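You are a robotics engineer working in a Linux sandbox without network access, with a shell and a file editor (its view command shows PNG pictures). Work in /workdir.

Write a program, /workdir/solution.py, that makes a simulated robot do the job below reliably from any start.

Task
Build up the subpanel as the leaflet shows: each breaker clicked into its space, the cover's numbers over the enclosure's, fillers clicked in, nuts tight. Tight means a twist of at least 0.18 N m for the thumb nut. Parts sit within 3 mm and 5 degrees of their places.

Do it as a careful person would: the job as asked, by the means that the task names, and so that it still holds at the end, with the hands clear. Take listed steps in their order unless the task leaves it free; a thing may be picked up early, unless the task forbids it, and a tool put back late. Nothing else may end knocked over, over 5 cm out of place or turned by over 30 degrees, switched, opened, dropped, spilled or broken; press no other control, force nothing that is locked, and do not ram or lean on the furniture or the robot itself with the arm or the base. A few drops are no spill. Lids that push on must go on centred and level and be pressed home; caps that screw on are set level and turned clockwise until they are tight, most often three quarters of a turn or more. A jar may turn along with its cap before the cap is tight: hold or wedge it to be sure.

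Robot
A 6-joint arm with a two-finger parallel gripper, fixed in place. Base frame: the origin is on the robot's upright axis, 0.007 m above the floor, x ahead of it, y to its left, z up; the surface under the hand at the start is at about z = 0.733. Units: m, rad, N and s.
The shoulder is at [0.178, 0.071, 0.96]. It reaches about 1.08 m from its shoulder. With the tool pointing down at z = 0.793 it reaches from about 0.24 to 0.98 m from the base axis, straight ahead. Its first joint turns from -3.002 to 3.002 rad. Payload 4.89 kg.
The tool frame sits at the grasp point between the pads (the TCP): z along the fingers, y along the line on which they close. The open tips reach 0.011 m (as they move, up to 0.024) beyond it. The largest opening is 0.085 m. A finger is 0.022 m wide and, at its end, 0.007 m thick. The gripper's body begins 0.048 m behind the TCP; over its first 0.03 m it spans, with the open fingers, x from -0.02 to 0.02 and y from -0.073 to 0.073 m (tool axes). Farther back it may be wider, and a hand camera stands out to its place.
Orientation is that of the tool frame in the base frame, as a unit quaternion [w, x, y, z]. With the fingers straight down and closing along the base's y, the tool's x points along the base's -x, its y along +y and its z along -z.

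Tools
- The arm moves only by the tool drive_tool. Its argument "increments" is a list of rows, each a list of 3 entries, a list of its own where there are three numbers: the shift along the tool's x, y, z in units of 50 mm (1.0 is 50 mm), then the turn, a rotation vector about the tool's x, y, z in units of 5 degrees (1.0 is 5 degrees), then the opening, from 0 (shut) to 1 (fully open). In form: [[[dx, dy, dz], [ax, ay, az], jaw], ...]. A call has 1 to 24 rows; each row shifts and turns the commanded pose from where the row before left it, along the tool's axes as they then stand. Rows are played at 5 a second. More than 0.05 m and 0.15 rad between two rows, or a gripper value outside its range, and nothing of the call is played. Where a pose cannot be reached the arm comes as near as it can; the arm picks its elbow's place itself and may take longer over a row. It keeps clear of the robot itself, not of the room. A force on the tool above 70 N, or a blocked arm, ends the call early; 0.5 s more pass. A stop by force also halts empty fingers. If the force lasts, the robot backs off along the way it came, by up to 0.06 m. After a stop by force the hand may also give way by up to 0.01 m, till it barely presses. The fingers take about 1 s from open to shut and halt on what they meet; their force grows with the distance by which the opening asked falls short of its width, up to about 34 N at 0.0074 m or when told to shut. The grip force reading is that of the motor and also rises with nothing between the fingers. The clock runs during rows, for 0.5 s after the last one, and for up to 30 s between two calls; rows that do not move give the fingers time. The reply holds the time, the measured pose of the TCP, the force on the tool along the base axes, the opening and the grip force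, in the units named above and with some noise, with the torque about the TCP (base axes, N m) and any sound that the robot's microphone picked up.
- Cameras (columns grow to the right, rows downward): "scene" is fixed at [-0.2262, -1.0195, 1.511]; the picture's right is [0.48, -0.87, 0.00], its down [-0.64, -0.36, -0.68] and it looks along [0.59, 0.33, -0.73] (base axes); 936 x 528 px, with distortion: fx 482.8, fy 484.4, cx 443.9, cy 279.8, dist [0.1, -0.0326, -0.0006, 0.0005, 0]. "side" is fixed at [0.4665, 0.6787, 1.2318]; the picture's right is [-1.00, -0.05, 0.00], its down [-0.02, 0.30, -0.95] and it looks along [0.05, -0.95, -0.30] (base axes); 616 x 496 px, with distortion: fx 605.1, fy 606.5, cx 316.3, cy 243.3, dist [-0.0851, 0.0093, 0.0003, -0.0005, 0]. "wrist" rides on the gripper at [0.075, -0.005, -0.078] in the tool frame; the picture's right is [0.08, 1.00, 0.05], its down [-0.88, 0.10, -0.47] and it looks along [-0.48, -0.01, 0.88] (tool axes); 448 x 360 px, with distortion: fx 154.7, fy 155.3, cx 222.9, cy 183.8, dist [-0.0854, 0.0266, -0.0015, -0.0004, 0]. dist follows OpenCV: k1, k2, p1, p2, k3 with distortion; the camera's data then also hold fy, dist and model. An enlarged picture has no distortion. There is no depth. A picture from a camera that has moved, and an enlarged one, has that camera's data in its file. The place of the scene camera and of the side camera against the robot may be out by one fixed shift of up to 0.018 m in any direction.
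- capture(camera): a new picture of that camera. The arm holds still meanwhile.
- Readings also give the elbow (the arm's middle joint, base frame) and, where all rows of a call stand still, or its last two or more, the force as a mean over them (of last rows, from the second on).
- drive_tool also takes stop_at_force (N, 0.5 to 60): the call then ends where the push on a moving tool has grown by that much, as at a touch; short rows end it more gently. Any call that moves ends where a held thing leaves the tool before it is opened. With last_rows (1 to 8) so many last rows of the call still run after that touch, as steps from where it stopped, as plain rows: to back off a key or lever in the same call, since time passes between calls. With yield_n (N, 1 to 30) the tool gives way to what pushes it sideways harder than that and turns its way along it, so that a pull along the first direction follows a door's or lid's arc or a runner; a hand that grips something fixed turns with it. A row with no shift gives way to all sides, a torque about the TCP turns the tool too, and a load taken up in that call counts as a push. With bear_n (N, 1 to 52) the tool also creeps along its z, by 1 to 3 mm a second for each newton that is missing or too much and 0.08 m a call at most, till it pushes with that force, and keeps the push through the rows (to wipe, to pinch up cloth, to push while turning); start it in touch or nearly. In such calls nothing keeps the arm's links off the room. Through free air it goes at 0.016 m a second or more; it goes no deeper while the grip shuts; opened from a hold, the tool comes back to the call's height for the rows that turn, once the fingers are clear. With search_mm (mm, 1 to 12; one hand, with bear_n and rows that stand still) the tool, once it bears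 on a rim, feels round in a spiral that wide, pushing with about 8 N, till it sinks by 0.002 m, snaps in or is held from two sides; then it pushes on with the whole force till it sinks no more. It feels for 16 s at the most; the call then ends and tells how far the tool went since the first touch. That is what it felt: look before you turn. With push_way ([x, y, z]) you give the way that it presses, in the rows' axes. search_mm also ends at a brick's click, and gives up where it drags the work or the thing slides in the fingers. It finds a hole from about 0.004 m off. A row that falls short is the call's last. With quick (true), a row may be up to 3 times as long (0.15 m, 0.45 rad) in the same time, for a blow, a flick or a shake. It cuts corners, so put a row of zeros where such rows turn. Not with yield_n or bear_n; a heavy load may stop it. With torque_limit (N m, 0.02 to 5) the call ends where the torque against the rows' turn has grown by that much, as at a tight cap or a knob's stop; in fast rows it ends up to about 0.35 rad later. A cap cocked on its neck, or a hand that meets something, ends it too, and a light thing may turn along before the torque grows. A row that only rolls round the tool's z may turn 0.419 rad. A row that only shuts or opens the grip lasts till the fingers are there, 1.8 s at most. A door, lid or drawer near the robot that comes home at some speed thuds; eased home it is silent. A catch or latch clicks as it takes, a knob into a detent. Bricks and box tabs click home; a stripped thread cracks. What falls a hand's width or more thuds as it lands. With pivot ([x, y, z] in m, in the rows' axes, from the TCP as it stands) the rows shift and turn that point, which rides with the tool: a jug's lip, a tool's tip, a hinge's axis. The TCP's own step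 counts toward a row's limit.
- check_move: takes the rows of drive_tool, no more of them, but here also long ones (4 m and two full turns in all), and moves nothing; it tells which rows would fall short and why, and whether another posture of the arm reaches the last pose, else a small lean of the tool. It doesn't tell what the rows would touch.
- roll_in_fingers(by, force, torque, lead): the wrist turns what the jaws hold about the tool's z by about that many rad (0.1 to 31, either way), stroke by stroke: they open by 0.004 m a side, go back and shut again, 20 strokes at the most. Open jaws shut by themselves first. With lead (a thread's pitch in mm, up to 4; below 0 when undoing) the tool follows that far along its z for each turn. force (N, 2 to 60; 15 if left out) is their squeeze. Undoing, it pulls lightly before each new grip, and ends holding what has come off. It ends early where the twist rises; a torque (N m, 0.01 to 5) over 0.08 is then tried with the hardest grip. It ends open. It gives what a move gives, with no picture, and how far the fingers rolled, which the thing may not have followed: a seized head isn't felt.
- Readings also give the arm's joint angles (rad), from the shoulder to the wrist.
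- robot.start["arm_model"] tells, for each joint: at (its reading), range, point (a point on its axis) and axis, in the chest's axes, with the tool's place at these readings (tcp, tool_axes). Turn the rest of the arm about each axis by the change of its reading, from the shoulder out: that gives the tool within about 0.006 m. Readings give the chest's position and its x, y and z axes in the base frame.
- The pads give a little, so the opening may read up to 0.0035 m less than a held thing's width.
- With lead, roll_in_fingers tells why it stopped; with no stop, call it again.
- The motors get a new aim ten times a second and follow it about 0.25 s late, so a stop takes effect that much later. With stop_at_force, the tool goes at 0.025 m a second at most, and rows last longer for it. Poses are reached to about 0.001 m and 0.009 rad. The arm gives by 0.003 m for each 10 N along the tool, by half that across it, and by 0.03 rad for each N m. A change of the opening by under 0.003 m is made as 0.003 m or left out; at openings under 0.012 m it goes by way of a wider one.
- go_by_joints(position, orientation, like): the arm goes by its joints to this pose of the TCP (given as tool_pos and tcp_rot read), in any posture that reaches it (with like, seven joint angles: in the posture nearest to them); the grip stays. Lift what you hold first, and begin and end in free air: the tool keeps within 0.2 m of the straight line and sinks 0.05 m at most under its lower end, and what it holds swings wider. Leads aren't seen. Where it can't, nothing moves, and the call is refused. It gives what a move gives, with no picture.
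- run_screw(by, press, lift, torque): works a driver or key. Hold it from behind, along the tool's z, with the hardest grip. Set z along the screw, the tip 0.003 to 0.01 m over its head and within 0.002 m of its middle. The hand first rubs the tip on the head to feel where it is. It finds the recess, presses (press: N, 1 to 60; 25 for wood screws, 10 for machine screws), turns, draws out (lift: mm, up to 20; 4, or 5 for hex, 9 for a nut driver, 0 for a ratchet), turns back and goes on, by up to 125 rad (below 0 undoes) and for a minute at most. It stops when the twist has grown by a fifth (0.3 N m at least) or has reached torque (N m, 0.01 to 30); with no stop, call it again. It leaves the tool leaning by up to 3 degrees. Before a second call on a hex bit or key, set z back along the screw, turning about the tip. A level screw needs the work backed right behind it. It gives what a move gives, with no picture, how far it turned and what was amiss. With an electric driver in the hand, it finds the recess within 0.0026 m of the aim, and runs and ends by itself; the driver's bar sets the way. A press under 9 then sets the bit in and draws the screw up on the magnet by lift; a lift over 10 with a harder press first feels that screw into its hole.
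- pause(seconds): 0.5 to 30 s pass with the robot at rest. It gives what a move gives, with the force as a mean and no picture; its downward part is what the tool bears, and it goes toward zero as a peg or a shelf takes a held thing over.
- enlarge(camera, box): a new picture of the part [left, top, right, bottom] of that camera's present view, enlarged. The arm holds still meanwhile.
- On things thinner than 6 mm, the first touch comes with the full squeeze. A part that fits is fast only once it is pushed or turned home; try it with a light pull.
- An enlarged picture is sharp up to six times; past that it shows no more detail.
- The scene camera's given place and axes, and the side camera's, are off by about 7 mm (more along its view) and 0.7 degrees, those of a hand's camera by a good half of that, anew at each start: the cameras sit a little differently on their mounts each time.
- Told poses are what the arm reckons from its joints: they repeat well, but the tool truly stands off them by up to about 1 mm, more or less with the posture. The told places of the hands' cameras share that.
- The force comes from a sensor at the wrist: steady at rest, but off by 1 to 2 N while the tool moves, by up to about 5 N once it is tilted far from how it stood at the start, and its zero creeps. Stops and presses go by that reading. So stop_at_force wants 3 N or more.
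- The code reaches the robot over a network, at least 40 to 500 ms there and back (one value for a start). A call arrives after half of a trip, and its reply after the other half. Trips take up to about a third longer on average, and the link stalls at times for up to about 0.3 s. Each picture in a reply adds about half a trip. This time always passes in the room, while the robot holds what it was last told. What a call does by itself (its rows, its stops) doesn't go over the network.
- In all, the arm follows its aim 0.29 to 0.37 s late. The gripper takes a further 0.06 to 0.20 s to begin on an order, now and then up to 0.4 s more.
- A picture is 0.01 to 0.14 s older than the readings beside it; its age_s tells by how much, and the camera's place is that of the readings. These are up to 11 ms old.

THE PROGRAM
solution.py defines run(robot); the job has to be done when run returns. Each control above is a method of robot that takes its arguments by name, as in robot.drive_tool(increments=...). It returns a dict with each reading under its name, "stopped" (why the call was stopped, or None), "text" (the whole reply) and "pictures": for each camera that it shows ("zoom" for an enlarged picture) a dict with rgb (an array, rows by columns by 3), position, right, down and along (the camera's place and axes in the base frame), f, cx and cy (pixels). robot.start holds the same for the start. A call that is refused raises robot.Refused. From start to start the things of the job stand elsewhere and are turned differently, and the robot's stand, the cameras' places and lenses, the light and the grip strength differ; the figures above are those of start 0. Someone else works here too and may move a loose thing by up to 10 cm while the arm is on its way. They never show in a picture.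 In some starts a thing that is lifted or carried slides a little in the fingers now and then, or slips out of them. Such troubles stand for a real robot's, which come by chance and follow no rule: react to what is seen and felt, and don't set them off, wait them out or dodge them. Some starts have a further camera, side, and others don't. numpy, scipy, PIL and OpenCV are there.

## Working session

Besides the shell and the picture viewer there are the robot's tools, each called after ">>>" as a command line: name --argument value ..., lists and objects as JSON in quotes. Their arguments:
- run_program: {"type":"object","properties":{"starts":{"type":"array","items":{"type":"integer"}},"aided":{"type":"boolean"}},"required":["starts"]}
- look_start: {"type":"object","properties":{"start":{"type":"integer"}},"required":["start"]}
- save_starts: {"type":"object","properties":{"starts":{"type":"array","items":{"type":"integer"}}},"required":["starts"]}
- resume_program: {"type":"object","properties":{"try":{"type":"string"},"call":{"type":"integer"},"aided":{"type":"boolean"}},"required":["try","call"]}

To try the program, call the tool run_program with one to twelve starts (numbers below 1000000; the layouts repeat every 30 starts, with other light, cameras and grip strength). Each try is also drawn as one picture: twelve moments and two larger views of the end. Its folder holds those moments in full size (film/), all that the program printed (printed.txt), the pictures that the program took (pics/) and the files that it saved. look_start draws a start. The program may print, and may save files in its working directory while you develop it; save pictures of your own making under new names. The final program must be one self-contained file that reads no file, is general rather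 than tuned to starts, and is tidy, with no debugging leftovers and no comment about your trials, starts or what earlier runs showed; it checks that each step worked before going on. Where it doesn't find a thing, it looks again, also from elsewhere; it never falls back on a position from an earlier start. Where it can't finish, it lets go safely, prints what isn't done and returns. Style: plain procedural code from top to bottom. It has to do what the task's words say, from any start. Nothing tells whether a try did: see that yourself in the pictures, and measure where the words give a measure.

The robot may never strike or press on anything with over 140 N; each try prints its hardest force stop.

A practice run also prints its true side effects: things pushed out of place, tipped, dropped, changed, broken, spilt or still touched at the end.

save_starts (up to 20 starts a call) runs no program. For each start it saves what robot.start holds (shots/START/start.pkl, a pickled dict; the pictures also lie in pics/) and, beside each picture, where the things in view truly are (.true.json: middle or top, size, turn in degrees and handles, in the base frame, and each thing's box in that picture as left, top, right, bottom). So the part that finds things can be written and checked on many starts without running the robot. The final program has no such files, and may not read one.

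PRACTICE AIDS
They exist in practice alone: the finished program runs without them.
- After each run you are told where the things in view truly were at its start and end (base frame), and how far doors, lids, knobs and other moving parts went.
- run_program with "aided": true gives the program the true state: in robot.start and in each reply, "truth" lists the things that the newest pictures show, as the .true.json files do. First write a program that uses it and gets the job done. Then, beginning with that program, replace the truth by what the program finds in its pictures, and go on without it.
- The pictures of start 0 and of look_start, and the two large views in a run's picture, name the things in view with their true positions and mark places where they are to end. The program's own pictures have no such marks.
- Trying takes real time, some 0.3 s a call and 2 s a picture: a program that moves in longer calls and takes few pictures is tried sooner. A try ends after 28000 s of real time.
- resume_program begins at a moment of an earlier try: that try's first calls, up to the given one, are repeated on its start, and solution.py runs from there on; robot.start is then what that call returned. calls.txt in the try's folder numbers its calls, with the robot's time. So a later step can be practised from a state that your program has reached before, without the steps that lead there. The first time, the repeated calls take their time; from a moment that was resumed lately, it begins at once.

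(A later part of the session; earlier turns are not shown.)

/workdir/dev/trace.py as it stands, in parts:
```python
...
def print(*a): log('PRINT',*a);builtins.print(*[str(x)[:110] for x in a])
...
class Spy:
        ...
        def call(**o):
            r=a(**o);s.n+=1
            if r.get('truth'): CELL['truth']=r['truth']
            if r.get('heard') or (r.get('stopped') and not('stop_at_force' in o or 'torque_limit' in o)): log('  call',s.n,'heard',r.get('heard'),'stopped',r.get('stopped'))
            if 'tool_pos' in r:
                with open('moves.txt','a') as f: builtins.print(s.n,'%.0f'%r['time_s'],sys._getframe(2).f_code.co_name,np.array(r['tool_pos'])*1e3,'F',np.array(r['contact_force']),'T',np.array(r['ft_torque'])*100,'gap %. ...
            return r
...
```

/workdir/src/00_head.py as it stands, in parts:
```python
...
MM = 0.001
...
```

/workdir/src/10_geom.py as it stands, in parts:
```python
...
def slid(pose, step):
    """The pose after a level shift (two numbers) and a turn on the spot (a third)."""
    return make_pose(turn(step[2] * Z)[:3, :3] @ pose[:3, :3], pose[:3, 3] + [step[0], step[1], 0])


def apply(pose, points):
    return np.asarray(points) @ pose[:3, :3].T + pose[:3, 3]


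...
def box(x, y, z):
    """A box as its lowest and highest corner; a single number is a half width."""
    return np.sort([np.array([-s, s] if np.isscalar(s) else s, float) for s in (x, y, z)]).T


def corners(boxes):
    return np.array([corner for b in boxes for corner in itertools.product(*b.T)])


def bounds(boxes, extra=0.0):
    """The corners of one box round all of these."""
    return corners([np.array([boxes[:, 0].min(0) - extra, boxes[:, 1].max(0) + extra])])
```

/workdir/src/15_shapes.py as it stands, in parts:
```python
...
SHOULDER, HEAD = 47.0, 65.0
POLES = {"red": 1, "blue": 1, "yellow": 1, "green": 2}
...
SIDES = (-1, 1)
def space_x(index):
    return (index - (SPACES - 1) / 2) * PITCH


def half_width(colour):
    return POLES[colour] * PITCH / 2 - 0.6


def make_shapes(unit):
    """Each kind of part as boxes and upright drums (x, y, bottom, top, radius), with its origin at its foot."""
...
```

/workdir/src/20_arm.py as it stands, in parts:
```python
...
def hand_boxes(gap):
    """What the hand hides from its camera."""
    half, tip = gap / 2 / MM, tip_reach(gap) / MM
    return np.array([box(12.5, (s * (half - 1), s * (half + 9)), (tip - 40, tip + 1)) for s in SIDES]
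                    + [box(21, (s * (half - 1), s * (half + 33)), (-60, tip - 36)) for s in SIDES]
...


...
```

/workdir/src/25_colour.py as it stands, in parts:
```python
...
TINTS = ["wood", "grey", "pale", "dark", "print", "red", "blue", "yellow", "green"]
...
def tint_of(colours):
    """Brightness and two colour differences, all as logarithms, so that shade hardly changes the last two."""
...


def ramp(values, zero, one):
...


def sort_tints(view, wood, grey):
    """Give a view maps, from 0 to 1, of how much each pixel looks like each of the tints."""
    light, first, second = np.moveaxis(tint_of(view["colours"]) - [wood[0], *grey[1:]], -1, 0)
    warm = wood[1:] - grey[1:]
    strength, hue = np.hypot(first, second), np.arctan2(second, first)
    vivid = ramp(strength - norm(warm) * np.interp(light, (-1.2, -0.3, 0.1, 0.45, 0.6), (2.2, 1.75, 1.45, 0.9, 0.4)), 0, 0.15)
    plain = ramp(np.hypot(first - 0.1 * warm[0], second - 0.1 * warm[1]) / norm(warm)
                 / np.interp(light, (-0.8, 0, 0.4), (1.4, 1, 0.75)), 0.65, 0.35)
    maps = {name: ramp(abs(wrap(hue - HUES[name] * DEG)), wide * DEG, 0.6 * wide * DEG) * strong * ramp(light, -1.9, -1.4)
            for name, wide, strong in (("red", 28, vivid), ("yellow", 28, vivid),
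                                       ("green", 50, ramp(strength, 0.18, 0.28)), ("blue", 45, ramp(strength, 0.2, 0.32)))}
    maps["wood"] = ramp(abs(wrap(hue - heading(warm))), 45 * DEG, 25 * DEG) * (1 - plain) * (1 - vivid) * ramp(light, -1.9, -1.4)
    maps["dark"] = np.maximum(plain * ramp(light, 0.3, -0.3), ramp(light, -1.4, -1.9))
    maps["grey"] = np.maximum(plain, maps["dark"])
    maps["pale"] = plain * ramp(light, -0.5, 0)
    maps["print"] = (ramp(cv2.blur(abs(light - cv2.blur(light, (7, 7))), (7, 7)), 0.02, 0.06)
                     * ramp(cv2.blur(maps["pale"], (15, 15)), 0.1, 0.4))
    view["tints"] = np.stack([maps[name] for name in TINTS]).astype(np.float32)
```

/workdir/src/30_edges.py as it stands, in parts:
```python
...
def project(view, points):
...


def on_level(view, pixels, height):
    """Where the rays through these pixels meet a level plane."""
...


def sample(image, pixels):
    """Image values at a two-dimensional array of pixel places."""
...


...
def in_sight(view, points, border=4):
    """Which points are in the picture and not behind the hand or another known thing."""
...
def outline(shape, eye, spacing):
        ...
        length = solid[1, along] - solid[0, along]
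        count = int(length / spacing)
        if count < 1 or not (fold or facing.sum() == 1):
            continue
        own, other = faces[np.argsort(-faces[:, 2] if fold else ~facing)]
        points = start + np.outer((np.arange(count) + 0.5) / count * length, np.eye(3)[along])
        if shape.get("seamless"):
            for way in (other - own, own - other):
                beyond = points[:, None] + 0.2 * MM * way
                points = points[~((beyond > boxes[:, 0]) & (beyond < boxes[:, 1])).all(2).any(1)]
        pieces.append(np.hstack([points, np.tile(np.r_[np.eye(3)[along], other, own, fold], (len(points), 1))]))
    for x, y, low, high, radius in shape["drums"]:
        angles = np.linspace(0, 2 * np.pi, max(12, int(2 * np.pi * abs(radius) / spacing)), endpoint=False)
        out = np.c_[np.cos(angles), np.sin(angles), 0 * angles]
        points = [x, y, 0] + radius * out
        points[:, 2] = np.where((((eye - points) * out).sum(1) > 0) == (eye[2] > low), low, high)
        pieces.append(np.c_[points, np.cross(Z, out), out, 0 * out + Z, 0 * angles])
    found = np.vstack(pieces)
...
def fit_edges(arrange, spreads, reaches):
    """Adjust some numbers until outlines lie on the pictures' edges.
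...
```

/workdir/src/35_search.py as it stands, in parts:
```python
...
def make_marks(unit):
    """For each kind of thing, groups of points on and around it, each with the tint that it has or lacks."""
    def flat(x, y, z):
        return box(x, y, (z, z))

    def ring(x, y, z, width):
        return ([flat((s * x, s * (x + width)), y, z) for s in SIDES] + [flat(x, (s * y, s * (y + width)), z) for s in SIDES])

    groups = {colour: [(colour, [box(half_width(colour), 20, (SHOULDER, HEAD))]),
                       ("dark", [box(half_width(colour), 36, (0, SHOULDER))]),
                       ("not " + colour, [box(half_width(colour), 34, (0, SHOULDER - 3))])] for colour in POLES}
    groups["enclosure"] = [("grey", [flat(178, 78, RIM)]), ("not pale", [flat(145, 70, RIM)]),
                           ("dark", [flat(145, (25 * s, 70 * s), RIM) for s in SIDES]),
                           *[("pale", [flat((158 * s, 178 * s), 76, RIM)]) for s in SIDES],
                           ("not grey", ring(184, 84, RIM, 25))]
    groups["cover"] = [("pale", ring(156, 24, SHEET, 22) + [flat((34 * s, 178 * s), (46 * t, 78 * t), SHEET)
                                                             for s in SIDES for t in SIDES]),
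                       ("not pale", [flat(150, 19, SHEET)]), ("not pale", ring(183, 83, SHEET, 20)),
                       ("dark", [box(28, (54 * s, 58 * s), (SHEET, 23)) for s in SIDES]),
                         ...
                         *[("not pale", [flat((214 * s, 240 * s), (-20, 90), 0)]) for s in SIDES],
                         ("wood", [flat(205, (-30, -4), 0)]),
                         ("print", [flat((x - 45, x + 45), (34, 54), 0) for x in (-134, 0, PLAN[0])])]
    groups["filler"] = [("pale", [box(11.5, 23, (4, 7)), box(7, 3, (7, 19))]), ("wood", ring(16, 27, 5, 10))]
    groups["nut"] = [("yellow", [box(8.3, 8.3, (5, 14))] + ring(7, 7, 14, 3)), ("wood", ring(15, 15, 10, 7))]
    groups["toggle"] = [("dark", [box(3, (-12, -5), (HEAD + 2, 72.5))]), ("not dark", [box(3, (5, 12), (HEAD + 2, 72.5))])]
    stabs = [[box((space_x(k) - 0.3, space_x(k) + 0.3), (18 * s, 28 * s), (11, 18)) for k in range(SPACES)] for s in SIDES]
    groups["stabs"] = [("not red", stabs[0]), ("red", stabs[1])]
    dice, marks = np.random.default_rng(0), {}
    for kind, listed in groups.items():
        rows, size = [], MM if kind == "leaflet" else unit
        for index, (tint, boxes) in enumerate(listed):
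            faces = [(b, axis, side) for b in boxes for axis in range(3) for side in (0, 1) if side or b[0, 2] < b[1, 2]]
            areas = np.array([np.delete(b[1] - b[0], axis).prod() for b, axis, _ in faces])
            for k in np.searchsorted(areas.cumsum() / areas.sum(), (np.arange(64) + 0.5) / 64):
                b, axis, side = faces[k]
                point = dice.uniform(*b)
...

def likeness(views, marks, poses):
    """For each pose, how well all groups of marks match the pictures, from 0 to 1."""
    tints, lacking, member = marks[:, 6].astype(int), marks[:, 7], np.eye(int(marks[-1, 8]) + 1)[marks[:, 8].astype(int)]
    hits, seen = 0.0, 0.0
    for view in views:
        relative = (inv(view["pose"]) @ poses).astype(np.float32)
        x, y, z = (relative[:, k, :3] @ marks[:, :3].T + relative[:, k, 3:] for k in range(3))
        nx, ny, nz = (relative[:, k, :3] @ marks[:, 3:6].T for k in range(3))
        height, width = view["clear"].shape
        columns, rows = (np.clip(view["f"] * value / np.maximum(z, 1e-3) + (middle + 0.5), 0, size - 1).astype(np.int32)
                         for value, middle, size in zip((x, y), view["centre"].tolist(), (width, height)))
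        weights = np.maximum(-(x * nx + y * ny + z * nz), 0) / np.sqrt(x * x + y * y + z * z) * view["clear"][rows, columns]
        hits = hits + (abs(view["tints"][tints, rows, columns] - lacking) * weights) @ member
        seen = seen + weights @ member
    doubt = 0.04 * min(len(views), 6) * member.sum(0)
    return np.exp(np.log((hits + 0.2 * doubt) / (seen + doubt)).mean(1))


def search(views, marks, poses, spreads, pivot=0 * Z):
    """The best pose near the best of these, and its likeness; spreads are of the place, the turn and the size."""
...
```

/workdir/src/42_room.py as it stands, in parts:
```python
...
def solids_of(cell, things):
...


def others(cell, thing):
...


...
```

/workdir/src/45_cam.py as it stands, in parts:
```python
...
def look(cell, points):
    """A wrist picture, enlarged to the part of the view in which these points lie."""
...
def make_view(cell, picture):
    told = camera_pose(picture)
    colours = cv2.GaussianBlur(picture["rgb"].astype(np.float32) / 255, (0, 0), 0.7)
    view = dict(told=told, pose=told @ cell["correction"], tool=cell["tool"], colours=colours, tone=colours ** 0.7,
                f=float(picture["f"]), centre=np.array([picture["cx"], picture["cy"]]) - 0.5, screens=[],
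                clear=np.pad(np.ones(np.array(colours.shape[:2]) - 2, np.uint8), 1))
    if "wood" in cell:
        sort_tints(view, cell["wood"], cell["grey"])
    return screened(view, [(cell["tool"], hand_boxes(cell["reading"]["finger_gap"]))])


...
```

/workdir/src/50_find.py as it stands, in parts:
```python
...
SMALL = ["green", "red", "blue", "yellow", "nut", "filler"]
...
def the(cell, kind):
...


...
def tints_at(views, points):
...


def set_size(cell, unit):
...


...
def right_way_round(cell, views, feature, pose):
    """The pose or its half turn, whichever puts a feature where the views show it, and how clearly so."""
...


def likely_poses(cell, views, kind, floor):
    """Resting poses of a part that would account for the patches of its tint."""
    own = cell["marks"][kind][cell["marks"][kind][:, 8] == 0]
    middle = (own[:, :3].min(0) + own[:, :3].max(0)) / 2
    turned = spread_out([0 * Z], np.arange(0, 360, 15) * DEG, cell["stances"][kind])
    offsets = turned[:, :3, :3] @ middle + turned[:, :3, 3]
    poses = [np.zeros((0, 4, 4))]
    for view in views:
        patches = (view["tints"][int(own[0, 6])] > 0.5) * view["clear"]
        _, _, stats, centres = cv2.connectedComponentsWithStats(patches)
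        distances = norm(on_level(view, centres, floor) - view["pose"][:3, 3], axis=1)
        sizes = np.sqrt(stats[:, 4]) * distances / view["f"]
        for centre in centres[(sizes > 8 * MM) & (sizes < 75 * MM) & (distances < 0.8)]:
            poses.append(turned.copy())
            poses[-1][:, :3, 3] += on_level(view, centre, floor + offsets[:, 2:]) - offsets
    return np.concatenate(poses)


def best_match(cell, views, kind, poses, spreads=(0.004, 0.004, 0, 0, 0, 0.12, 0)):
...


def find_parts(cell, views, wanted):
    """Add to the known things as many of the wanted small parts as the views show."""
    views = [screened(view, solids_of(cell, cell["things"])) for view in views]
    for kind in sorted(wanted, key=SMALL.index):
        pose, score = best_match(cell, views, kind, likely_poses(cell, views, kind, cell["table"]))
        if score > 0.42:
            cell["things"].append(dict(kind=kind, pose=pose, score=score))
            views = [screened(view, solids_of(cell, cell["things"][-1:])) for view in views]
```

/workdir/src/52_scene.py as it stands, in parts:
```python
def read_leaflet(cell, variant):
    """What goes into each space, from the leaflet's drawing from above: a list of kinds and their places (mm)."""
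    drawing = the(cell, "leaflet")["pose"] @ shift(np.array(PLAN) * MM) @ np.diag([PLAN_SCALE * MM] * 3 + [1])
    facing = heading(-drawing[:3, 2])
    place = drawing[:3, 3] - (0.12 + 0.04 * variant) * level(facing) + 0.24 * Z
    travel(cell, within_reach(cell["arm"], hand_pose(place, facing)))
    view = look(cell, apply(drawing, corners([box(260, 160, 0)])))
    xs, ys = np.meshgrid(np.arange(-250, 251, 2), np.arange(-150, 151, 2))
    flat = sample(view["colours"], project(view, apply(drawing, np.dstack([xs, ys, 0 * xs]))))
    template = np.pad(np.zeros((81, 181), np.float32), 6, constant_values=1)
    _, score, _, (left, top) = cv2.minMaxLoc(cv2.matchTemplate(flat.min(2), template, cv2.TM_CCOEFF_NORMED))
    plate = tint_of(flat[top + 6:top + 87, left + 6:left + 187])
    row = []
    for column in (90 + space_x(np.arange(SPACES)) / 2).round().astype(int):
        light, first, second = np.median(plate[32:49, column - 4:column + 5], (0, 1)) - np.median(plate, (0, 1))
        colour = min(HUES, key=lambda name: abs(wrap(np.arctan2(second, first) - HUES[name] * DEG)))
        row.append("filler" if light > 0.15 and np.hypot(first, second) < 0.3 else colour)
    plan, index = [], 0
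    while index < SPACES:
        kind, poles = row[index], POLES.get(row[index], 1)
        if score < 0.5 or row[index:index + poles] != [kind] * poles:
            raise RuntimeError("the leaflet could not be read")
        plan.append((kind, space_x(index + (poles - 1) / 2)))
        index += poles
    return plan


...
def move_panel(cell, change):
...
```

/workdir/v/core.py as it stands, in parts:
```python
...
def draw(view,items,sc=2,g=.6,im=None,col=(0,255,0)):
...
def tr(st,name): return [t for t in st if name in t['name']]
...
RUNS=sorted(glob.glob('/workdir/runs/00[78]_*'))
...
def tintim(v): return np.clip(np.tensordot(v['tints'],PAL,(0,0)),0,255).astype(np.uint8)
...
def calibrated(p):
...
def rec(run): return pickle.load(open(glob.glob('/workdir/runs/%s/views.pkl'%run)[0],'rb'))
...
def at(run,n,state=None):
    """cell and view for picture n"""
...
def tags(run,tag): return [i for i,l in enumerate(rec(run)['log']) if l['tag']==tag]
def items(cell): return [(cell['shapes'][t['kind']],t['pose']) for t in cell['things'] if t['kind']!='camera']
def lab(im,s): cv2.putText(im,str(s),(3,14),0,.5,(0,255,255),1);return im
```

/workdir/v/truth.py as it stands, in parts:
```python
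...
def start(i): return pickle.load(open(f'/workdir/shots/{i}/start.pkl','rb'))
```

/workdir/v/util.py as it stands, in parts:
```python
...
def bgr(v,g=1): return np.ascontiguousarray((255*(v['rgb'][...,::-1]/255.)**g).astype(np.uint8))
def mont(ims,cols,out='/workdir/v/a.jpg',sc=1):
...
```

View /workdir/v/a.jpg

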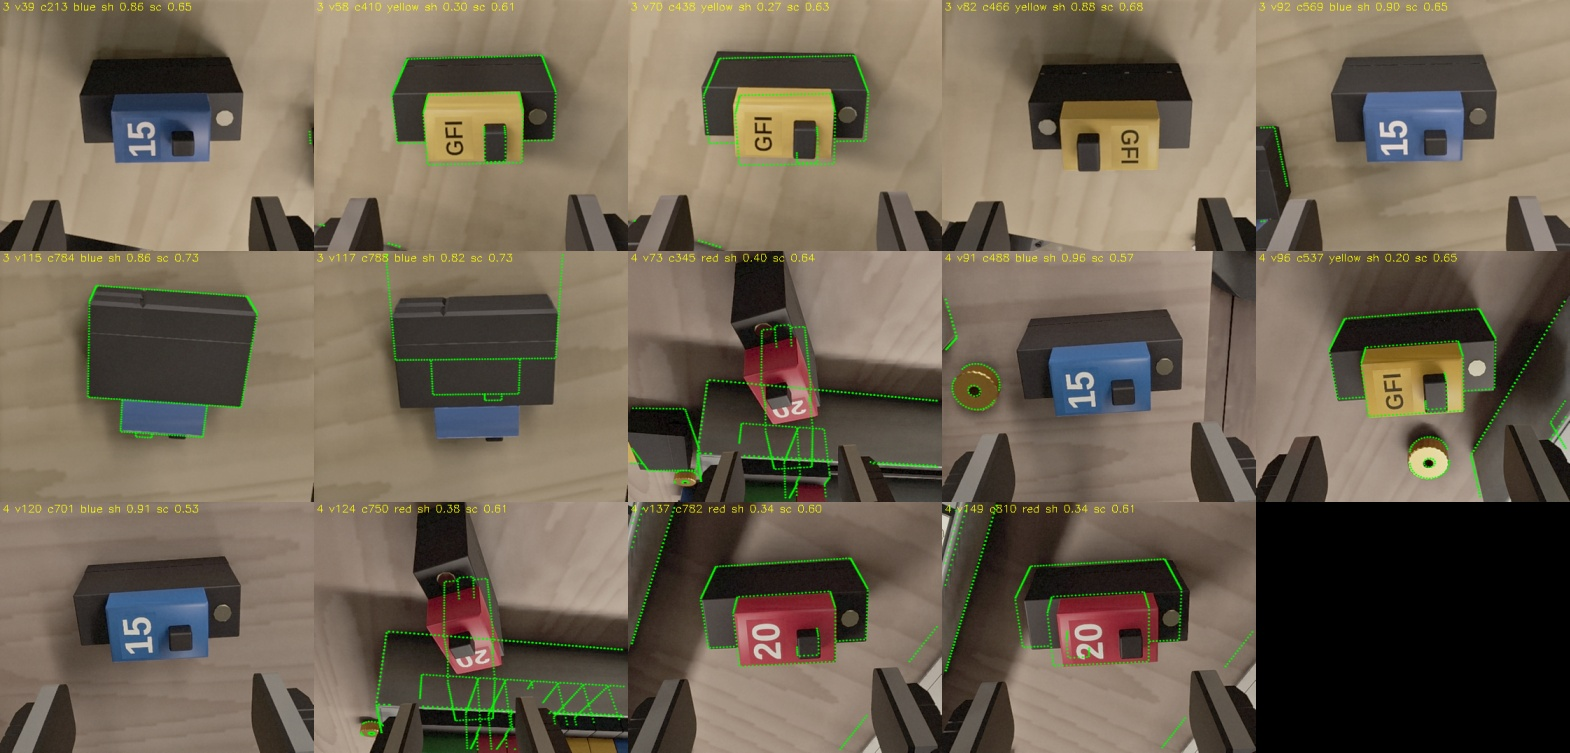

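```bash
cd /workdir && export OMP_NUM_THREADS=1; awk '$1>=219 && $1<=241' runs/016_start3/moves.txt | sed 's/  */ /g' | cut -c1-130; cd v; python3 - <<'E'
from core import *
ims=[]
for run,ns in(('016_start3',(35,40,41,93)),('016_start4',(55,56))):
    for n in ns:
        cell,v=at(run,n,n+1 if rec(run)['log'][n]['tag']=='measure_held' else n);h=cell['held'];ims.append(lab(draw(v,items(cell)+[(cell['shapes'][h['kind']],v['tool']@h['in hand'])],1),n))
mont(ims,3,sc=1)
E
```

```text
219 424 travel [808.4 -53.6 915. ] F [ 0.3 0. -0.4] T [ 0. 2. -1.] gap 37.5 
222 426 set_in [808.7 -51.7 915.1] F [ 0.3 0. -1.3] T [ 0. 1. -2.] gap 37.5 
223 431 set_in [809.1 -51.7 832.9] F [ 0.3 -0.2 -0.2] T [2. 1. 0.] gap 37.5 
224 432 settle [809.6 -54.1 833.4] F [ 0.4 0. -1. ] T [1. 2. 0.] gap 37.5 
225 433 settle [809.8 -54. 832.4] F [ 0.7 -0.2 -1. ] T [4. 6. 0.] gap 37.5 
226 436 touch_down [809.8 -55.1 824.6] F [ 0.2 -0.6 -1.8] T [-2. 1. 3.] gap 37.5 stopped in row 8: the force on the tool 
227 437 set_in [809.6 -53.4 833.8] F [ 0.3 0.3 -1.3] T [-4. 5. 0.] gap 37.5 
228 439 settle [808.4 -53.9 833.2] F [ 0.7 0.5 -1.1] T [-8. 10. 0.] gap 37.5 
229 440 settle [807.9 -54.8 832.9] F [ 0.5 0.7 -0.9] T [-10. 7. -1.] gap 37.5 
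230 442 touch_down [808.4 -54.8 826.2] F [ 0.9 -1.6 -0.1] T [-13. 11. 4.] gap 37.5 stopped in row 8: the force on the tool 
231 444 set_in [807.7 -54. 832.4] F [ 0.7 0.6 -1.4] T [-8. 10. 0.] gap 37.5 
232 445 settle [809. -55.4 831.6] F [-0.1 1.5 -1.1] T [-2. 8. 3.] gap 37.5 
233 446 settle [808.8 -55.5 832.8] F [ 0.5 2.5 -1.3] T [-3. 9. 3.] gap 37.5 
234 449 touch_down [809.2 -55.3 826.2] F [0.7 1.3 0. ] T [-16. 12. 16.] gap 37.5 stopped in row 8: the force on the tool 
235 450 set_in [808.8 -55.7 832.1] F [ 0.1 3.5 -1.8] T [2. 7. 6.] gap 37.5 
236 451 settle [809.5 -53.8 833.1] F [ 0.5 0.2 -1.7] T [-1. 4. 2.] gap 37.5 
237 452 settle [809.5 -53.7 832.6] F [ 0.7 0.4 -1.7] T [-5. 7. 0.] gap 37.5 
238 455 touch_down [809.3 -53. 827.8] F [0.2 0.3 0.9] T [-5. 6. 1.] gap 37.5 stopped in row 7: the force on the tool 
239 456 set_in [809.3 -53.1 832.4] F [ 0.1 0.2 -1.3] T [-1. 0. -2.] gap 37.5 
240 457 settle [810.7 -54.9 832.1] F [ 0.7 0.4 -0.9] T [-9. 9. -1.] gap 37.5 
241 460 touch_down [811.1 -55.2 824.3] F [ 1.1 -0.2 -2. ] T [-14. 1. 10.] gap 37.5 stopped in row 8: the force on the tool 
```

View /workdir/v/a.jpg

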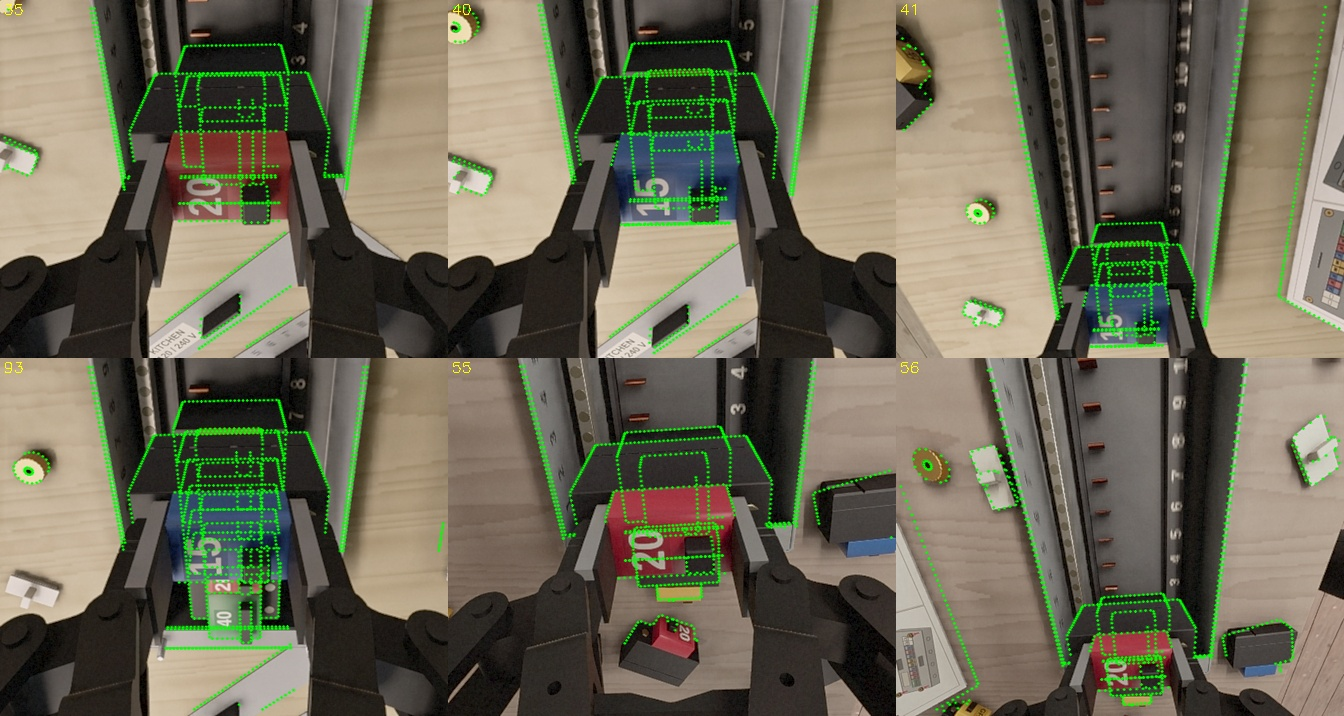

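```bash
cd /workdir && export OMP_NUM_THREADS=1 && python3 - <<'E'
def sub(f,a,b):
    s=open('src/'+f).read();assert a in s,(f,a);open('src/'+f,'w').write(s.replace(a,b))
def cut(f,a,b,new):
    s=open('src/'+f).read();i=s.index(a);j=s.index(b,i) if b else len(s);open('src/'+f,'w').write(s[:i]+new+s[j:])
open('v/ed.py','w').write('''def sub(f,a,b):
    s=open('/workdir/src/'+f).read();assert a in s,(f,a);open('/workdir/src/'+f,'w').write(s.replace(a,b))
def cut(f,a,b,new):
    s=open('/workdir/src/'+f).read();i=s.index(a);j=s.index(b,i) if b else len(s);open('/workdir/src/'+f,'w').write(s[:i]+new+s[j:])
def fn(name,new):
    import glob,re
    for f in glob.glob('/workdir/src/*.py'):
        s=open(f).read();m=re.search(r'^def %s\\(.*?(?=\\n\\n\\n|\\n\\Z)'%name,s,re.S|re.M)
        if m:
            open(f,'w').write(s[:m.start()]+new.strip('\\n')+s[m.end():] if new else s[:m.start()-3]+s[m.end():]);return
    raise KeyError(name)
''')
E
cd v && python3 - <<'E'
from ed import *
fn('behind','''
def crossing(starts, ways, solid):
    """After how much of their ways lines enter a box, and after how much they leave it."""
    first, second = (solid[:, None] - starts) / np.where(abs(ways) < 1e-9, 1e-9, ways)
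    return np.minimum(first, second).max(1), np.maximum(first, second).min(1)


def behind(points, eye, boxes):
    """Which points have one of the boxes between themselves and the eye."""
    found = np.zeros(len(points), bool)
    for solid in boxes:
        enter, leave = crossing(points, eye - points, solid)
        found |= (enter < leave) & (leave > 0) & (enter < 1)
    return found
''')
fn('screened','''
def screened(view, solids, allowance=0.0):
    """The view without what lies behind these solids, each a pose and its boxes, or just in front of them."""
    depth, screens = view["depth"].copy(), list(view["screens"])
    for pose, boxes in solids:
        camera, shown = inv(pose) @ view["pose"], []
        for solid in boxes:
            padded, mask = solid + [[-2 * MM], [2 * MM]], np.zeros(depth.shape, np.uint8)
            pixels = np.clip(project(view, apply(pose, corners([padded]))), -30000, 30000)
            rows, columns = cv2.fillConvexPoly(mask, cv2.convexHull(pixels.round().astype(np.int32)), 1).nonzero()
            rays = np.c_[(np.c_[columns, rows] - view["centre"]) / view["f"], np.ones(len(rows))] @ camera[:3, :3].T
            enter, leave = crossing(camera[:3, 3], rays, padded)
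            hit = (enter < leave) & (enter > 0)
            depth[rows[hit], columns[hit]] = np.minimum(depth[rows[hit], columns[hit]], enter[hit] - allowance)
            shown.append(hit.any())
        screens += [(pose, boxes[shown])] * any(shown)
    return {**view, "depth": depth, "screens": screens}
''')
sub('45_cam.py','clear=np.pad(np.ones(np.array(colours.shape[:2]) - 2, np.uint8), 1))','depth=np.pad(np.full(np.array(colours.shape[:2]) - 2, 9, np.float32), 1, constant_values=-9))')
sub('45_cam.py','hand_boxes(cell["reading"]["finger_gap"]))])','hand_boxes(cell["reading"]["finger_gap"]))])')
sub('35_search.py','view["clear"].shape','view["depth"].shape')
sub('35_search.py',' * view["clear"][rows, columns]',' * (z < view["depth"][rows, columns])')
sub('35_search.py','''    groups = {colour: [(colour, [box(half_width(colour), 20, (SHOULDER, HEAD))]),
                       ("dark", [box(half_width(colour), 36, (0, SHOULDER))]),
                       ("not " + colour, [box(half_width(colour), 34, (0, SHOULDER - 3))])] for colour in POLES}''','''    groups = {colour: [(colour, [box(half_width(colour), 20, (SHOULDER, HEAD))]),
                       *[("dark", [box(half_width(colour), (0, 36 * s), (0, SHOULDER))]) for s in SIDES]] for colour in POLES}''')
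cut('35_search.py','    dice, marks = np.random','def likeness','''    dice, marks, shapes = np.random.default_rng(0), {}, make_shapes(1)
    for kind, listed in groups.items():
        rows, size = [], MM if kind == "leaflet" else unit
        for index, (tint, boxes) in enumerate(listed):
            faces = [(b, axis, side) for b in boxes for axis in range(3) for side in (0, 1) if side or b[0, 2] < b[1, 2]]
            areas = np.array([np.delete(b[1] - b[0], axis).prod() for b, axis, _ in faces])
            for k in np.searchsorted(areas.cumsum() / areas.sum(), (np.arange(64) + 0.5) / 64):
                b, axis, side = faces[k]
                point, normal = dice.uniform(*b), np.eye(3)[axis] * SIDES[side]
                point[axis] = b[side, axis]
                if kind not in POLES or not within([point + normal], shapes[kind]["boxes"])[0]:
                    rows.append([*point * size, *normal, TINTS.index(tint.split()[-1]), "not" in tint, index])
        marks[kind] = np.array(rows, np.float32)
    return marks


''')
sub('10_geom.py','def bounds(','''def within(points, boxes):
    """Which points lie inside one of the boxes."""
    points = np.asarray(points)[:, None]
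    return ((points > boxes[:, 0]) & (points < boxes[:, 1])).all(2).any(1)


def bounds(''')
sub('30_edges.py','''                beyond = points[:, None] + 0.2 * MM * way
                points = points[~((beyond > boxes[:, 0]) & (beyond < boxes[:, 1])).all(2).any(1)]''','''                points = points[~within(points + 0.2 * MM * way, boxes)]''')
sub('50_find.py','''        patches = (view["tints"][int(own[0, 6])] > 0.5) * view["clear"]
        _, _, stats, centres = cv2.connectedComponentsWithStats(patches)''','''        pixels = np.indices(view["depth"].shape).transpose(1, 2, 0)[..., ::-1]
        depth = (on_level(view, pixels, floor + offsets[:, 2].max()) - view["pose"][:3, 3]) @ view["pose"][:3, 2]
        patches = (view["tints"][int(own[0, 6])] > 0.5) & (depth < view["depth"])
        _, _, stats, centres = cv2.connectedComponentsWithStats(patches.astype(np.uint8))''')
sub('50_find.py','solids_of(cell, cell["things"][-1:]))','solids_of(cell, cell["things"][-1:]), 0.06)')
E
python3 sm1.py | cut -c1-8,27- | sed 's/0\././g'; cat > lf3.py <<'E'
from core import *
import sys,core
ims=[]
core.travel=lambda *a:None
for run in sorted(sum([glob.glob('../runs/'+a) for a in sys.argv[1:]],[])):
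  run=run[8:]
  for n in tags(run,'read_leaflet'):
    cell,v=at(run,n);core.look=lambda *a:v
    def tr_(f,e,a):
        if f.f_code.co_name!='read_leaflet':return
        def loc(fr,ev,a):
            if ev=='return':
                l=fr.f_locals;im=cv2.resize((l['flat'][l['top']:l['top']+93,l['left']:l['left']+193,::-1]*255).astype(np.uint8),None,fx=2,fy=2)
                for c in 96+space_x(np.arange(12))/2: cv2.circle(im,(int(2*c),92),1,(255,0,255),-1)
                ims.append(lab(im,run+' %.2f '%l['score']+''.join(k[0] for k in l['row'])))
            return loc
        return loc
    sys.settrace(tr_)
    try: read_leaflet(cell,0)
    except RuntimeError: pass
    sys.settrace(None)
mont(ims,4,sc=.8)
E
python3 lf3.py '015*' '016*'
```

```text
_start0 2.0s g.68/2 r.72/4 r.67/47 r.65/3 b.77/2 b.76/3 b.69/1 y.71/1 y.66/2 n.92/78 n.92/0 n.90/1 n.75/1 n.62/212 f.89/1 f.89/1 f.56/404!
_start1 2.0s g.65/2 r.76/4 r.69/4 r.63/1 b.80/2 b.79/3 b.78/3 y.81/2 y.74/0 n.88/3 n.88/1 n.87/65 n.87/2 n.69/230 f.89/0 f.87/1 f.70/489
start10 2.3s g.68/1 r.76/4 r.75/2 r.71/2 b.81/3 b.80/1 b.74/3 y.79/2 y.77/2 n.92/1 n.67/3 n.58/182 n.58/6! n.58/4! f.89/1 f.89/0 f.72/474
start12 2.7s g.70/2 r.78/3 r.75/3 r.74/1 b.81/2 b.80/3 b.75/2 y.77/4 y.63/1 n.90/0 n.83/49 n.83/0 n.75/2 n.59/6 f.90/1 f.85/1 f.54/113!
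start13 1.9s g.70/1 r.74/3 r.72/2 r.66/2 b.78/2 b.78/1 b.73/1 y.77/1 y.77/3 n.92/1 n.91/55 n.72/2 n.68/3 f.77/3 f.75/2 f.74/456
start17 2.2s g.68/1 r.78/5 r.77/4 r.70/3 b.80/1 b.78/2 b.72/1 y.80/1 y.75/2 n.85/1 n.85/1 n.81/281 n.78/3 n.69/98 f.89/2 f.87/0 f.62/304!
_start2 1.9s r.72/5 r.72/7 r.67/12 b.75/4 b.74/4 b.66/3 y.70/5 y.61/2 n.91/1 n.88/0 n.84/242 n.81/344 n.69/1 f.85/3 f.77/3 f.58/419
start20 1.9s g.69/2 r.74/0 r.73/1 r.65/1 b.81/3 b.80/2 b.71/2 y.83/2 y.77/1 n.92/0 n.90/111 n.86/2 n.71/2 n.70/118 f.89/0 f.86/1 f.65/478
start21 2.4s g.69/1 r.77/4 r.77/1 r.76/2 b.80/1 b.77/3 b.72/3 y.77/1 y.74/2 n.79/2 n.78/1 n.75/1 n.74/100 f.91/2 f.82/2 f.70/197
start22 3.2s g.70/4 r.75/2 r.74/4 r.74/6 b.79/2 b.78/0 b.68/1 y.76/2 y.74/3 n.89/3 n.81/3 n.77/2 n.72/67 n.64/149 f.89/0 f.89/2 f.76/308
_start6 2.4s g.68/2 r.74/5 r.73/3 r.66/3 b.80/2 b.76/3 b.65/2 y.76/3 y.76/2 n.88/236 n.87/1 n.86/1 n.60/2 n.61/216! f.87/1 f.87/1 f.55/390!
_start7 2.4s g.71/2 r.75/2 r.74/1 r.71/1 b.81/3 b.79/3 b.76/1 y.79/2 y.76/1 n.89/1 n.85/1 n.81/50 n.76/4! n.73/242 f.91/1 f.88/1 f.68/407
```

View /workdir/v/a.jpg

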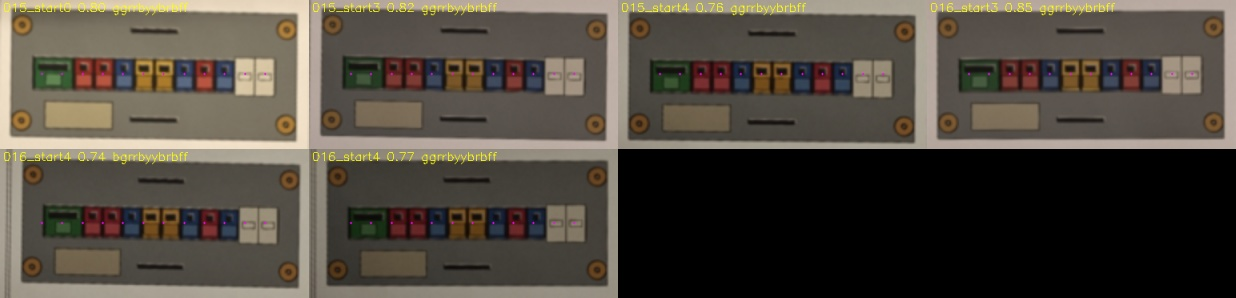

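```bash
cd /workdir/v && export OMP_NUM_THREADS=1
python3 - <<'E'
from ed import *
cut('52_scene.py','    xs, ys = np.meshgrid','    row = []','''    xs, ys = np.meshgrid(np.arange(-250, 251, 2), np.arange(-150, 151, 2))
    template, found = np.pad(np.zeros((81, 181), np.float32), 6, constant_values=1), []
    for size in np.arange(0.85, 1.15, 0.015):
        flat = sample(view["colours"], project(view, apply(drawing, size * np.dstack([xs, ys, 0 * xs]))))
        _, score, _, (left, top) = cv2.minMaxLoc(cv2.matchTemplate(flat.min(2), template, cv2.TM_CCOEFF_NORMED))
        found.append((score, tint_of(flat[top + 6:top + 87, left + 6:left + 187])))
    score, plate = max(found, key=lambda entry: entry[0])
''')
sub('52_scene.py','plate[32:49, column','plate[40:49, column')
E
sed -i "s/im=cv2.resize((l\['flat'\].*fx=2,fy=2)/im=cv2.cvtColor(cv2.resize((np.exp(l['plate'][...,0])*240).astype(np.uint8),None,fx=2,fy=2),cv2.COLOR_GRAY2BGR)/; s/96+space_x/90+space_x/" lf3.py; python3 lf3.py '015*' '016*'; cp a.jpg b.jpg
python3 - <<'E'
from core import *
ims=[]
for p,kind,n in((RUNS[0],'red',3),([r for r in RUNS if r.endswith('t2')][0],'green',1)):
    cell,views,T=calibrated(p);S=[v for v in views if v['tag']=='survey'];set_size(cell,cell['unit'])
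    t=max(tr(T,kind),key=lambda t:t['centre'][2])
    for v in S[2:6]:
        u=np.clip(project(v,np.array(t['centre'])).astype(int),45,[403,313]);ims+=[i[u[1]-45:u[1]+45,u[0]-45:u[0]+45] for i in(bgr(v,.6),tintim(v))]
mont(ims,8,sc=1.6)
a,b=cv2.imread('a.jpg'),cv2.imread('b.jpg');mont([a,b],1)
E
```

```text
(no output)
```

View /workdir/v/a.jpg

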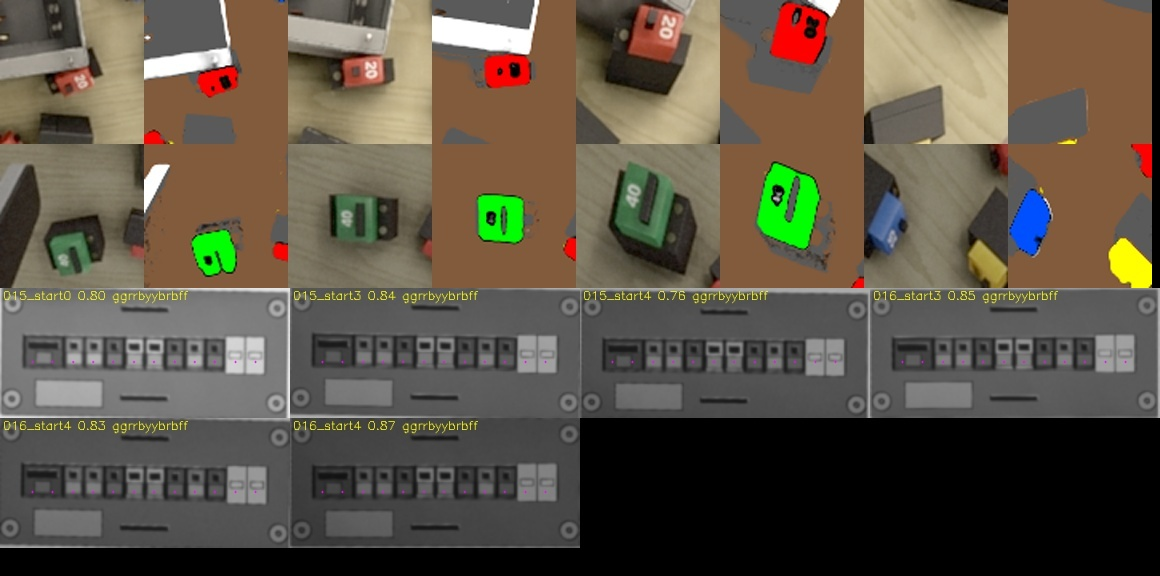

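```bash
cd /workdir/v && export OMP_NUM_THREADS=1 && cat > col4.py <<'E'
from core import *
B=[];W=[]
for p in RUNS:
    cell,views,T=calibrated(p);S=[v for v in views if v['tag']=='survey'];set_size(cell,cell['unit'])
    cell['things']=[dict(kind='enclosure',pose=cell['E']),dict(kind='cover',pose=cell['C'])]
    find_parts(cell,S,['green']+['red']*3+['blue']*3+['yellow']*2)
    g=np.random.default_rng(0);warm=cell['wood'][1:]-cell['grey'][1:];b=[];w=[]
    def feat(t): t=t-[cell['wood'][0],*cell['grey'][1:]];return np.c_[t[:,0],norm(t[:,1:]-.1*warm,axis=1)/norm(warm)]
    V=[screened(v,solids_of(cell,cell['things'])) for v in views]
    for t in cell['things'][2:]:
        hw=half_width(t['kind'])
        P=g.uniform([-hw+5,-30,6],[hw-5,30,41],(90,3));P[:15,0]=-hw-.3;P[15:30,0]=hw+.3;P[30:50,1]=36.3;P[50:70,1]=-36.3;P[70:,2]=-.3
        b.append(feat(tints_at(V,apply(t['pose'],P*cell['unit']))))
        c=apply(t['pose'],.03*Z);P=c+g.normal(0,.04,(200,3));P[:,2]=cell['table']+.001
        for v in V:
            u=project(v,P).round().astype(int);ok=in_sight(v,P);u=u[ok];u=u[v['depth'][u[:,1],u[:,0]]>5];w.append(feat(tint_of(v['colours'][u[:,1],u[:,0]])))
    b,w=np.vstack(b),np.vstack(w);B.append(b);W.append(w)
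B,W=np.vstack(B),np.vstack(W)
e=[[-4,-1.9,-1.6,-1.4,-1.2,-1,-.8,-.6,-.4,0,1],[0,.3,.5,.7,.9,1.1,1.3,1.6,5]]
print(e[1])
for l,a,b in zip(e[0],np.histogram2d(*B.T,e)[0]/len(B)*1e3,np.histogram2d(*W.T,e)[0]/len(W)*1e3): print(l,a.round().astype(int),b.round().astype(int))
E
python3 col4.py
```

```text
[0, 0.3, 0.5, 0.7, 0.9, 1.1, 1.3, 1.6, 5]
-4 [50 46 31 20 13  9  3  1] [3 3 2 1 1 1 1 0]
-1.9 [29 26 17 15 13 10 11  3] [3 5 3 2 1 1 2 1]
-1.6 [36 21 14  9  7  6 11  3] [4 4 3 1 0 1 1 3]
-1.4 [74 18 13  7  7  5  9  3] [6 3 4 1 1 1 2 5]
-1.2 [94 20  9  7  7  7  7  2] [6 3 1 1 1 2 4 8]
-1 [71 13  6  6  9  6  4  1] [6 1 1 1 2 4 8 7]
-0.8 [45  6  4  6  7  5  3  0] [ 6  1  0  1  4  9 13  4]
-0.6 [29  5  2  4  8  5  1  0] [ 4  1  1  2  9 21 18  3]
-0.4 [25  2  1  6 11  5  1  0] [  6   2   5  12 113 153  67   4]
0 [10  0  0  1  1  0  0  0] [ 13   4   6  55 217 105  13   3]
```

```bash
cd /workdir/v && export OMP_NUM_THREADS=1 && python3 - <<'E'
from ed import *
sub('25_colour.py','np.interp(light, (-0.8, 0, 0.4), (1.4, 1, 0.75))','np.interp(light, (-1.3, -0.9, -0.6, 0, 0.4), (3.2, 2, 1.4, 1, 0.75))')
sub('25_colour.py','''ramp(light, -1.4, -1.9))
''','''ramp(light, -1.4, -1.9)) * (1 - maps["green"]) * (1 - maps["blue"])
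''')
fn('find_parts','''
def find_parts(cell, views, wanted):
    """Add to the known things as many of the wanted small parts as the views show."""
    for kinds, allowance in ((POLES, 0), (("nut", "filler"), 1)):
        views = [screened(view, solids_of(cell, cell["things"]), allowance) for view in views]
        for kind in sorted((kind for kind in wanted if kind in kinds), key=SMALL.index):
            pose, score = best_match(cell, views, kind, likely_poses(cell, views, kind, cell["table"]))
            if score > 0.42:
                cell["things"].append(dict(kind=kind, pose=pose, score=score))
                views = [screened(view, solids_of(cell, cell["things"][-1:]), 0.06) for view in views]
''')
E
python3 sm1.py | cut -c1-8,27- | sed 's/0\././g'
```

```text
_start0 2.0s g.71/3 r.78/4 r.72/3 r.67/43 b.80/2 b.79/3 b.71/1 y.74/1 y.70/1 n.92/78 n.92/0 n.90/1 n.74/1 n.45/674 f.89/1 f.89/1 f.52/304
_start1 2.1s g.66/1 r.78/4 r.70/3 r.66/2 b.81/2 b.81/4 b.80/3 y.82/2 y.78/1 n.87/0 n.88/2 n.87/65 n.87/2 n.68/231 f.89/1 f.87/1 f.52/280
start10 2.5s g.71/1 r.78/1 r.78/5 r.73/1 b.82/3 b.82/2 b.75/3 y.82/2 y.80/2 n.92/1 n.67/3 n.59/6! n.58/182 n.58/4! f.89/1 f.89/0 f.55/157
start12 3.0s g.73/3 r.81/1 r.79/3 r.78/1 b.82/1 b.81/3 b.77/3 y.79/2 y.66/2 n.90/0 n.83/0 n.83/49 n.74/2 n.53/121! f.90/2 f.85/2 f.56/156
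start13 2.4s g.71/1 r.80/1 r.75/4 r.74/2 b.81/1 b.80/0 b.75/2 y.81/2 y.80/3 n.92/1 n.91/56 n.71/3 n.67/4 n.68/164 f.77/3 f.74/1 f.47/561!
start17 2.6s g.70/0 r.80/4 r.80/1 r.72/3 b.81/1 b.81/2 b.73/1 y.82/1 y.79/1 n.85/1 n.83/2 n.81/280 n.78/3 n.65/5 f.89/2 f.87/2 f.49/417!
_start2 2.7s g.51/4 r.80/2 r.76/5 r.75/5 b.81/5 b.79/2 b.79/3 y.76/2 y.67/2 n.91/1 n.87/1 n.84/242 n.72/343 n.66/1 f.84/3 f.74/3 f.54/407
start20 2.3s g.72/1 r.76/0 r.74/1 r.70/1 b.82/2 b.82/1 b.72/2 y.85/0 y.81/1 n.92/0 n.90/111 n.86/2 n.71/2 n.48/605 f.89/0 f.86/0 f.53/379!
start21 2.9s g.71/3 r.80/3 r.79/1 r.79/1 b.80/1 b.79/3 b.73/3 y.79/1 y.78/2 n.79/2 n.78/1 n.75/1 n.74/100 f.91/2 f.80/5 f.54/472!
start22 3.5s g.73/3 r.78/0 r.77/4 r.76/3 b.81/1 b.80/3 b.69/1 y.79/2 y.77/3 n.89/3 n.81/3 n.77/1 n.72/67 n.62/367 f.89/1 f.89/2 f.54/464!
_start6 2.4s g.72/2 r.79/3 r.76/2 r.67/3 b.82/2 b.77/3 b.70/2 y.79/2 y.78/2 n.87/1 n.87/237 n.86/1 n.59/2 f.88/1 f.87/1 f.43/634
_start7 2.4s g.73/3 r.77/1 r.76/1 r.75/1 b.81/2 b.81/1 b.77/1 y.80/4 y.78/2 n.89/1 n.85/0 n.81/51 n.76/4! n.78/243 f.91/2 f.88/1 f.53/752!
```

```bash
cd /workdir/v && export OMP_NUM_THREADS=1 && python3 - <<'E'
from ed import *
fn('measure_part','''
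def measure_part(cell, thing):
    """Measure a loose part from where the hand is."""
    kind, known = thing["kind"], thing["pose"]
    outer = bounds(cell["shapes"][kind]["boxes"], 0.018)
    views = [screened(look(cell, apply(known, outer)), solids_of(cell, others(cell, thing)))]
    trials = [known[None]]
    if kind in SMALL:
        poses = likely_poses(cell, views, kind, cell["table"])
        poses = poses[norm(poses[:, :2, :3] @ outer.mean(0) + poses[:, :2, 3] - apply(known, outer.mean(0))[:2], axis=1) < 0.06]
        trials = [poses[poses[:, 2, :3] @ stance[2, :3] > 0.999] for stance in cell["stances"][kind]]
    found = []
    for start in [known] + [best_match(cell, views, kind, poses)[0] for poses in trials if len(poses)]:
        pose, share = fit_on_level(views, cell["shapes"][kind], start, (9, 6, 4, 2.5, 1.5, 0.8))
        score = likeness(views, cell["marks"][kind], pose[None])[0]
        found.append((share * score, share, score, pose))
    _, share, score, pose = max(found, key=lambda entry: entry[0])
    if share < 0.45 or score < 0.35:
        raise RuntimeError("it is not where it was seen before")
    thing["pose"] = right_way_round(cell, views, "toggle", pose)[0] if kind in POLES else pose
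''')
fn('fit_on_level','''
def fit_on_level(views, shape, pose, reaches):
    """A pose after fitting the outline by level moves, and the share of the outline that was seen."""
    spreads = np.array([1, 1, 1 / abs(shape["boxes"]).max()]) * reaches[0] * MM
    numbers, share = fit_edges(lambda step: [(view, shape, slid(pose, step)) for view in views], spreads, reaches)
    return slid(pose, numbers), share
''')
fn('measure_panel','''
def measure_panel(cell, views, kind, reaches):
    """Update the place of the whole panel from the outline of the enclosure or of the fitted cover."""
    thing = the(cell, kind)
    views = [screened(view, solids_of(cell, others(cell, thing))) for view in views]
    pose, share = fit_on_level(views, cell["shapes"][kind], thing["pose"], reaches)
    if share < 0.45:
        raise RuntimeError(f"the {kind} is not where it was seen before")
    move_panel(cell, pose @ inv(thing["pose"]))
''')
E
cat >> core.py <<'E'
import sys
def runs(pats): return [r.split('/')[-1] for a in pats for r in sorted(glob.glob('/workdir/runs/'+a)) if glob.glob(r+'/views.pkl')]
def spy(name,call):
    """locals of function name at return"""
    out={}
    def t(f,e,a):
        if f.f_code.co_name!=name:return
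        f.f_trace_lines=False
        def loc(fr,ev,a):
            if ev=='return': out.update(fr.f_locals)
            return loc
        return loc
    sys.settrace(t)
    try: out['ret']=call()
    except RuntimeError as e: out['err']=str(e)
    finally: sys.settrace(None)
    return out
def target(cell,v):
    L=[t for t in cell['things'] if t['kind'] in cell['grips'] and not t.get('fitted')]
    return min(L,key=lambda t:norm(project(v,apply(t['pose'],bounds(cell['shapes'][t['kind']]['boxes']).mean(0)))-[224,180]))
E
cat > mp.py <<'E'
from core import *
import core,time
ims=[]
for run in runs(sys.argv[1:]):
    o=[];t0=time.time()
    for n in tags(run,'measure_part'):
        cell,v=at(run,n);core.look=lambda *a:v;t=target(cell,v)
        l=spy('measure_part',lambda:measure_part(cell,t))
        o.append('%s%d/%d'%(t['kind'][0],l['share']*100,l['score']*100))
        if l['share']<.62 or l['score']<.45: ims.append(lab(draw(v,[(cell['shapes'][t['kind']],l['pose'])],1),'%s %d %s'%(run,n,o[-1])))
    print(run,'%.1fs'%((time.time()-t0)/max(len(o),1)),*o)
if ims: mont(ims[:15],5,sc=.6)
E
python3 mp.py '016*'
```

```text
016_start3 0.4s g76/82 g94/78 r82/83 r89/71 r81/84 r91/73 b84/85 b89/80 b96/78 y85/86 y91/82 y93/80 y92/82 y92/80 y96/81 b90/85 b96/83 b91/80 r88/85 r94/71 b89/88 b91/89 b85/88 b86/81 b89/78 c99/86 c98/87 c97/85
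016_start4 0.4s g69/79 g93/73 r78/82 r75/87 r76/87 r92/69 r79/81 r85/75 r34/60 r78/81 r98/71 b69/85 b98/78 y71/87 y97/79 y89/82 y73/89 y92/89 y81/85 y91/80 b81/85 b93/80 r47/56 r46/51 r85/75 r85/75
```

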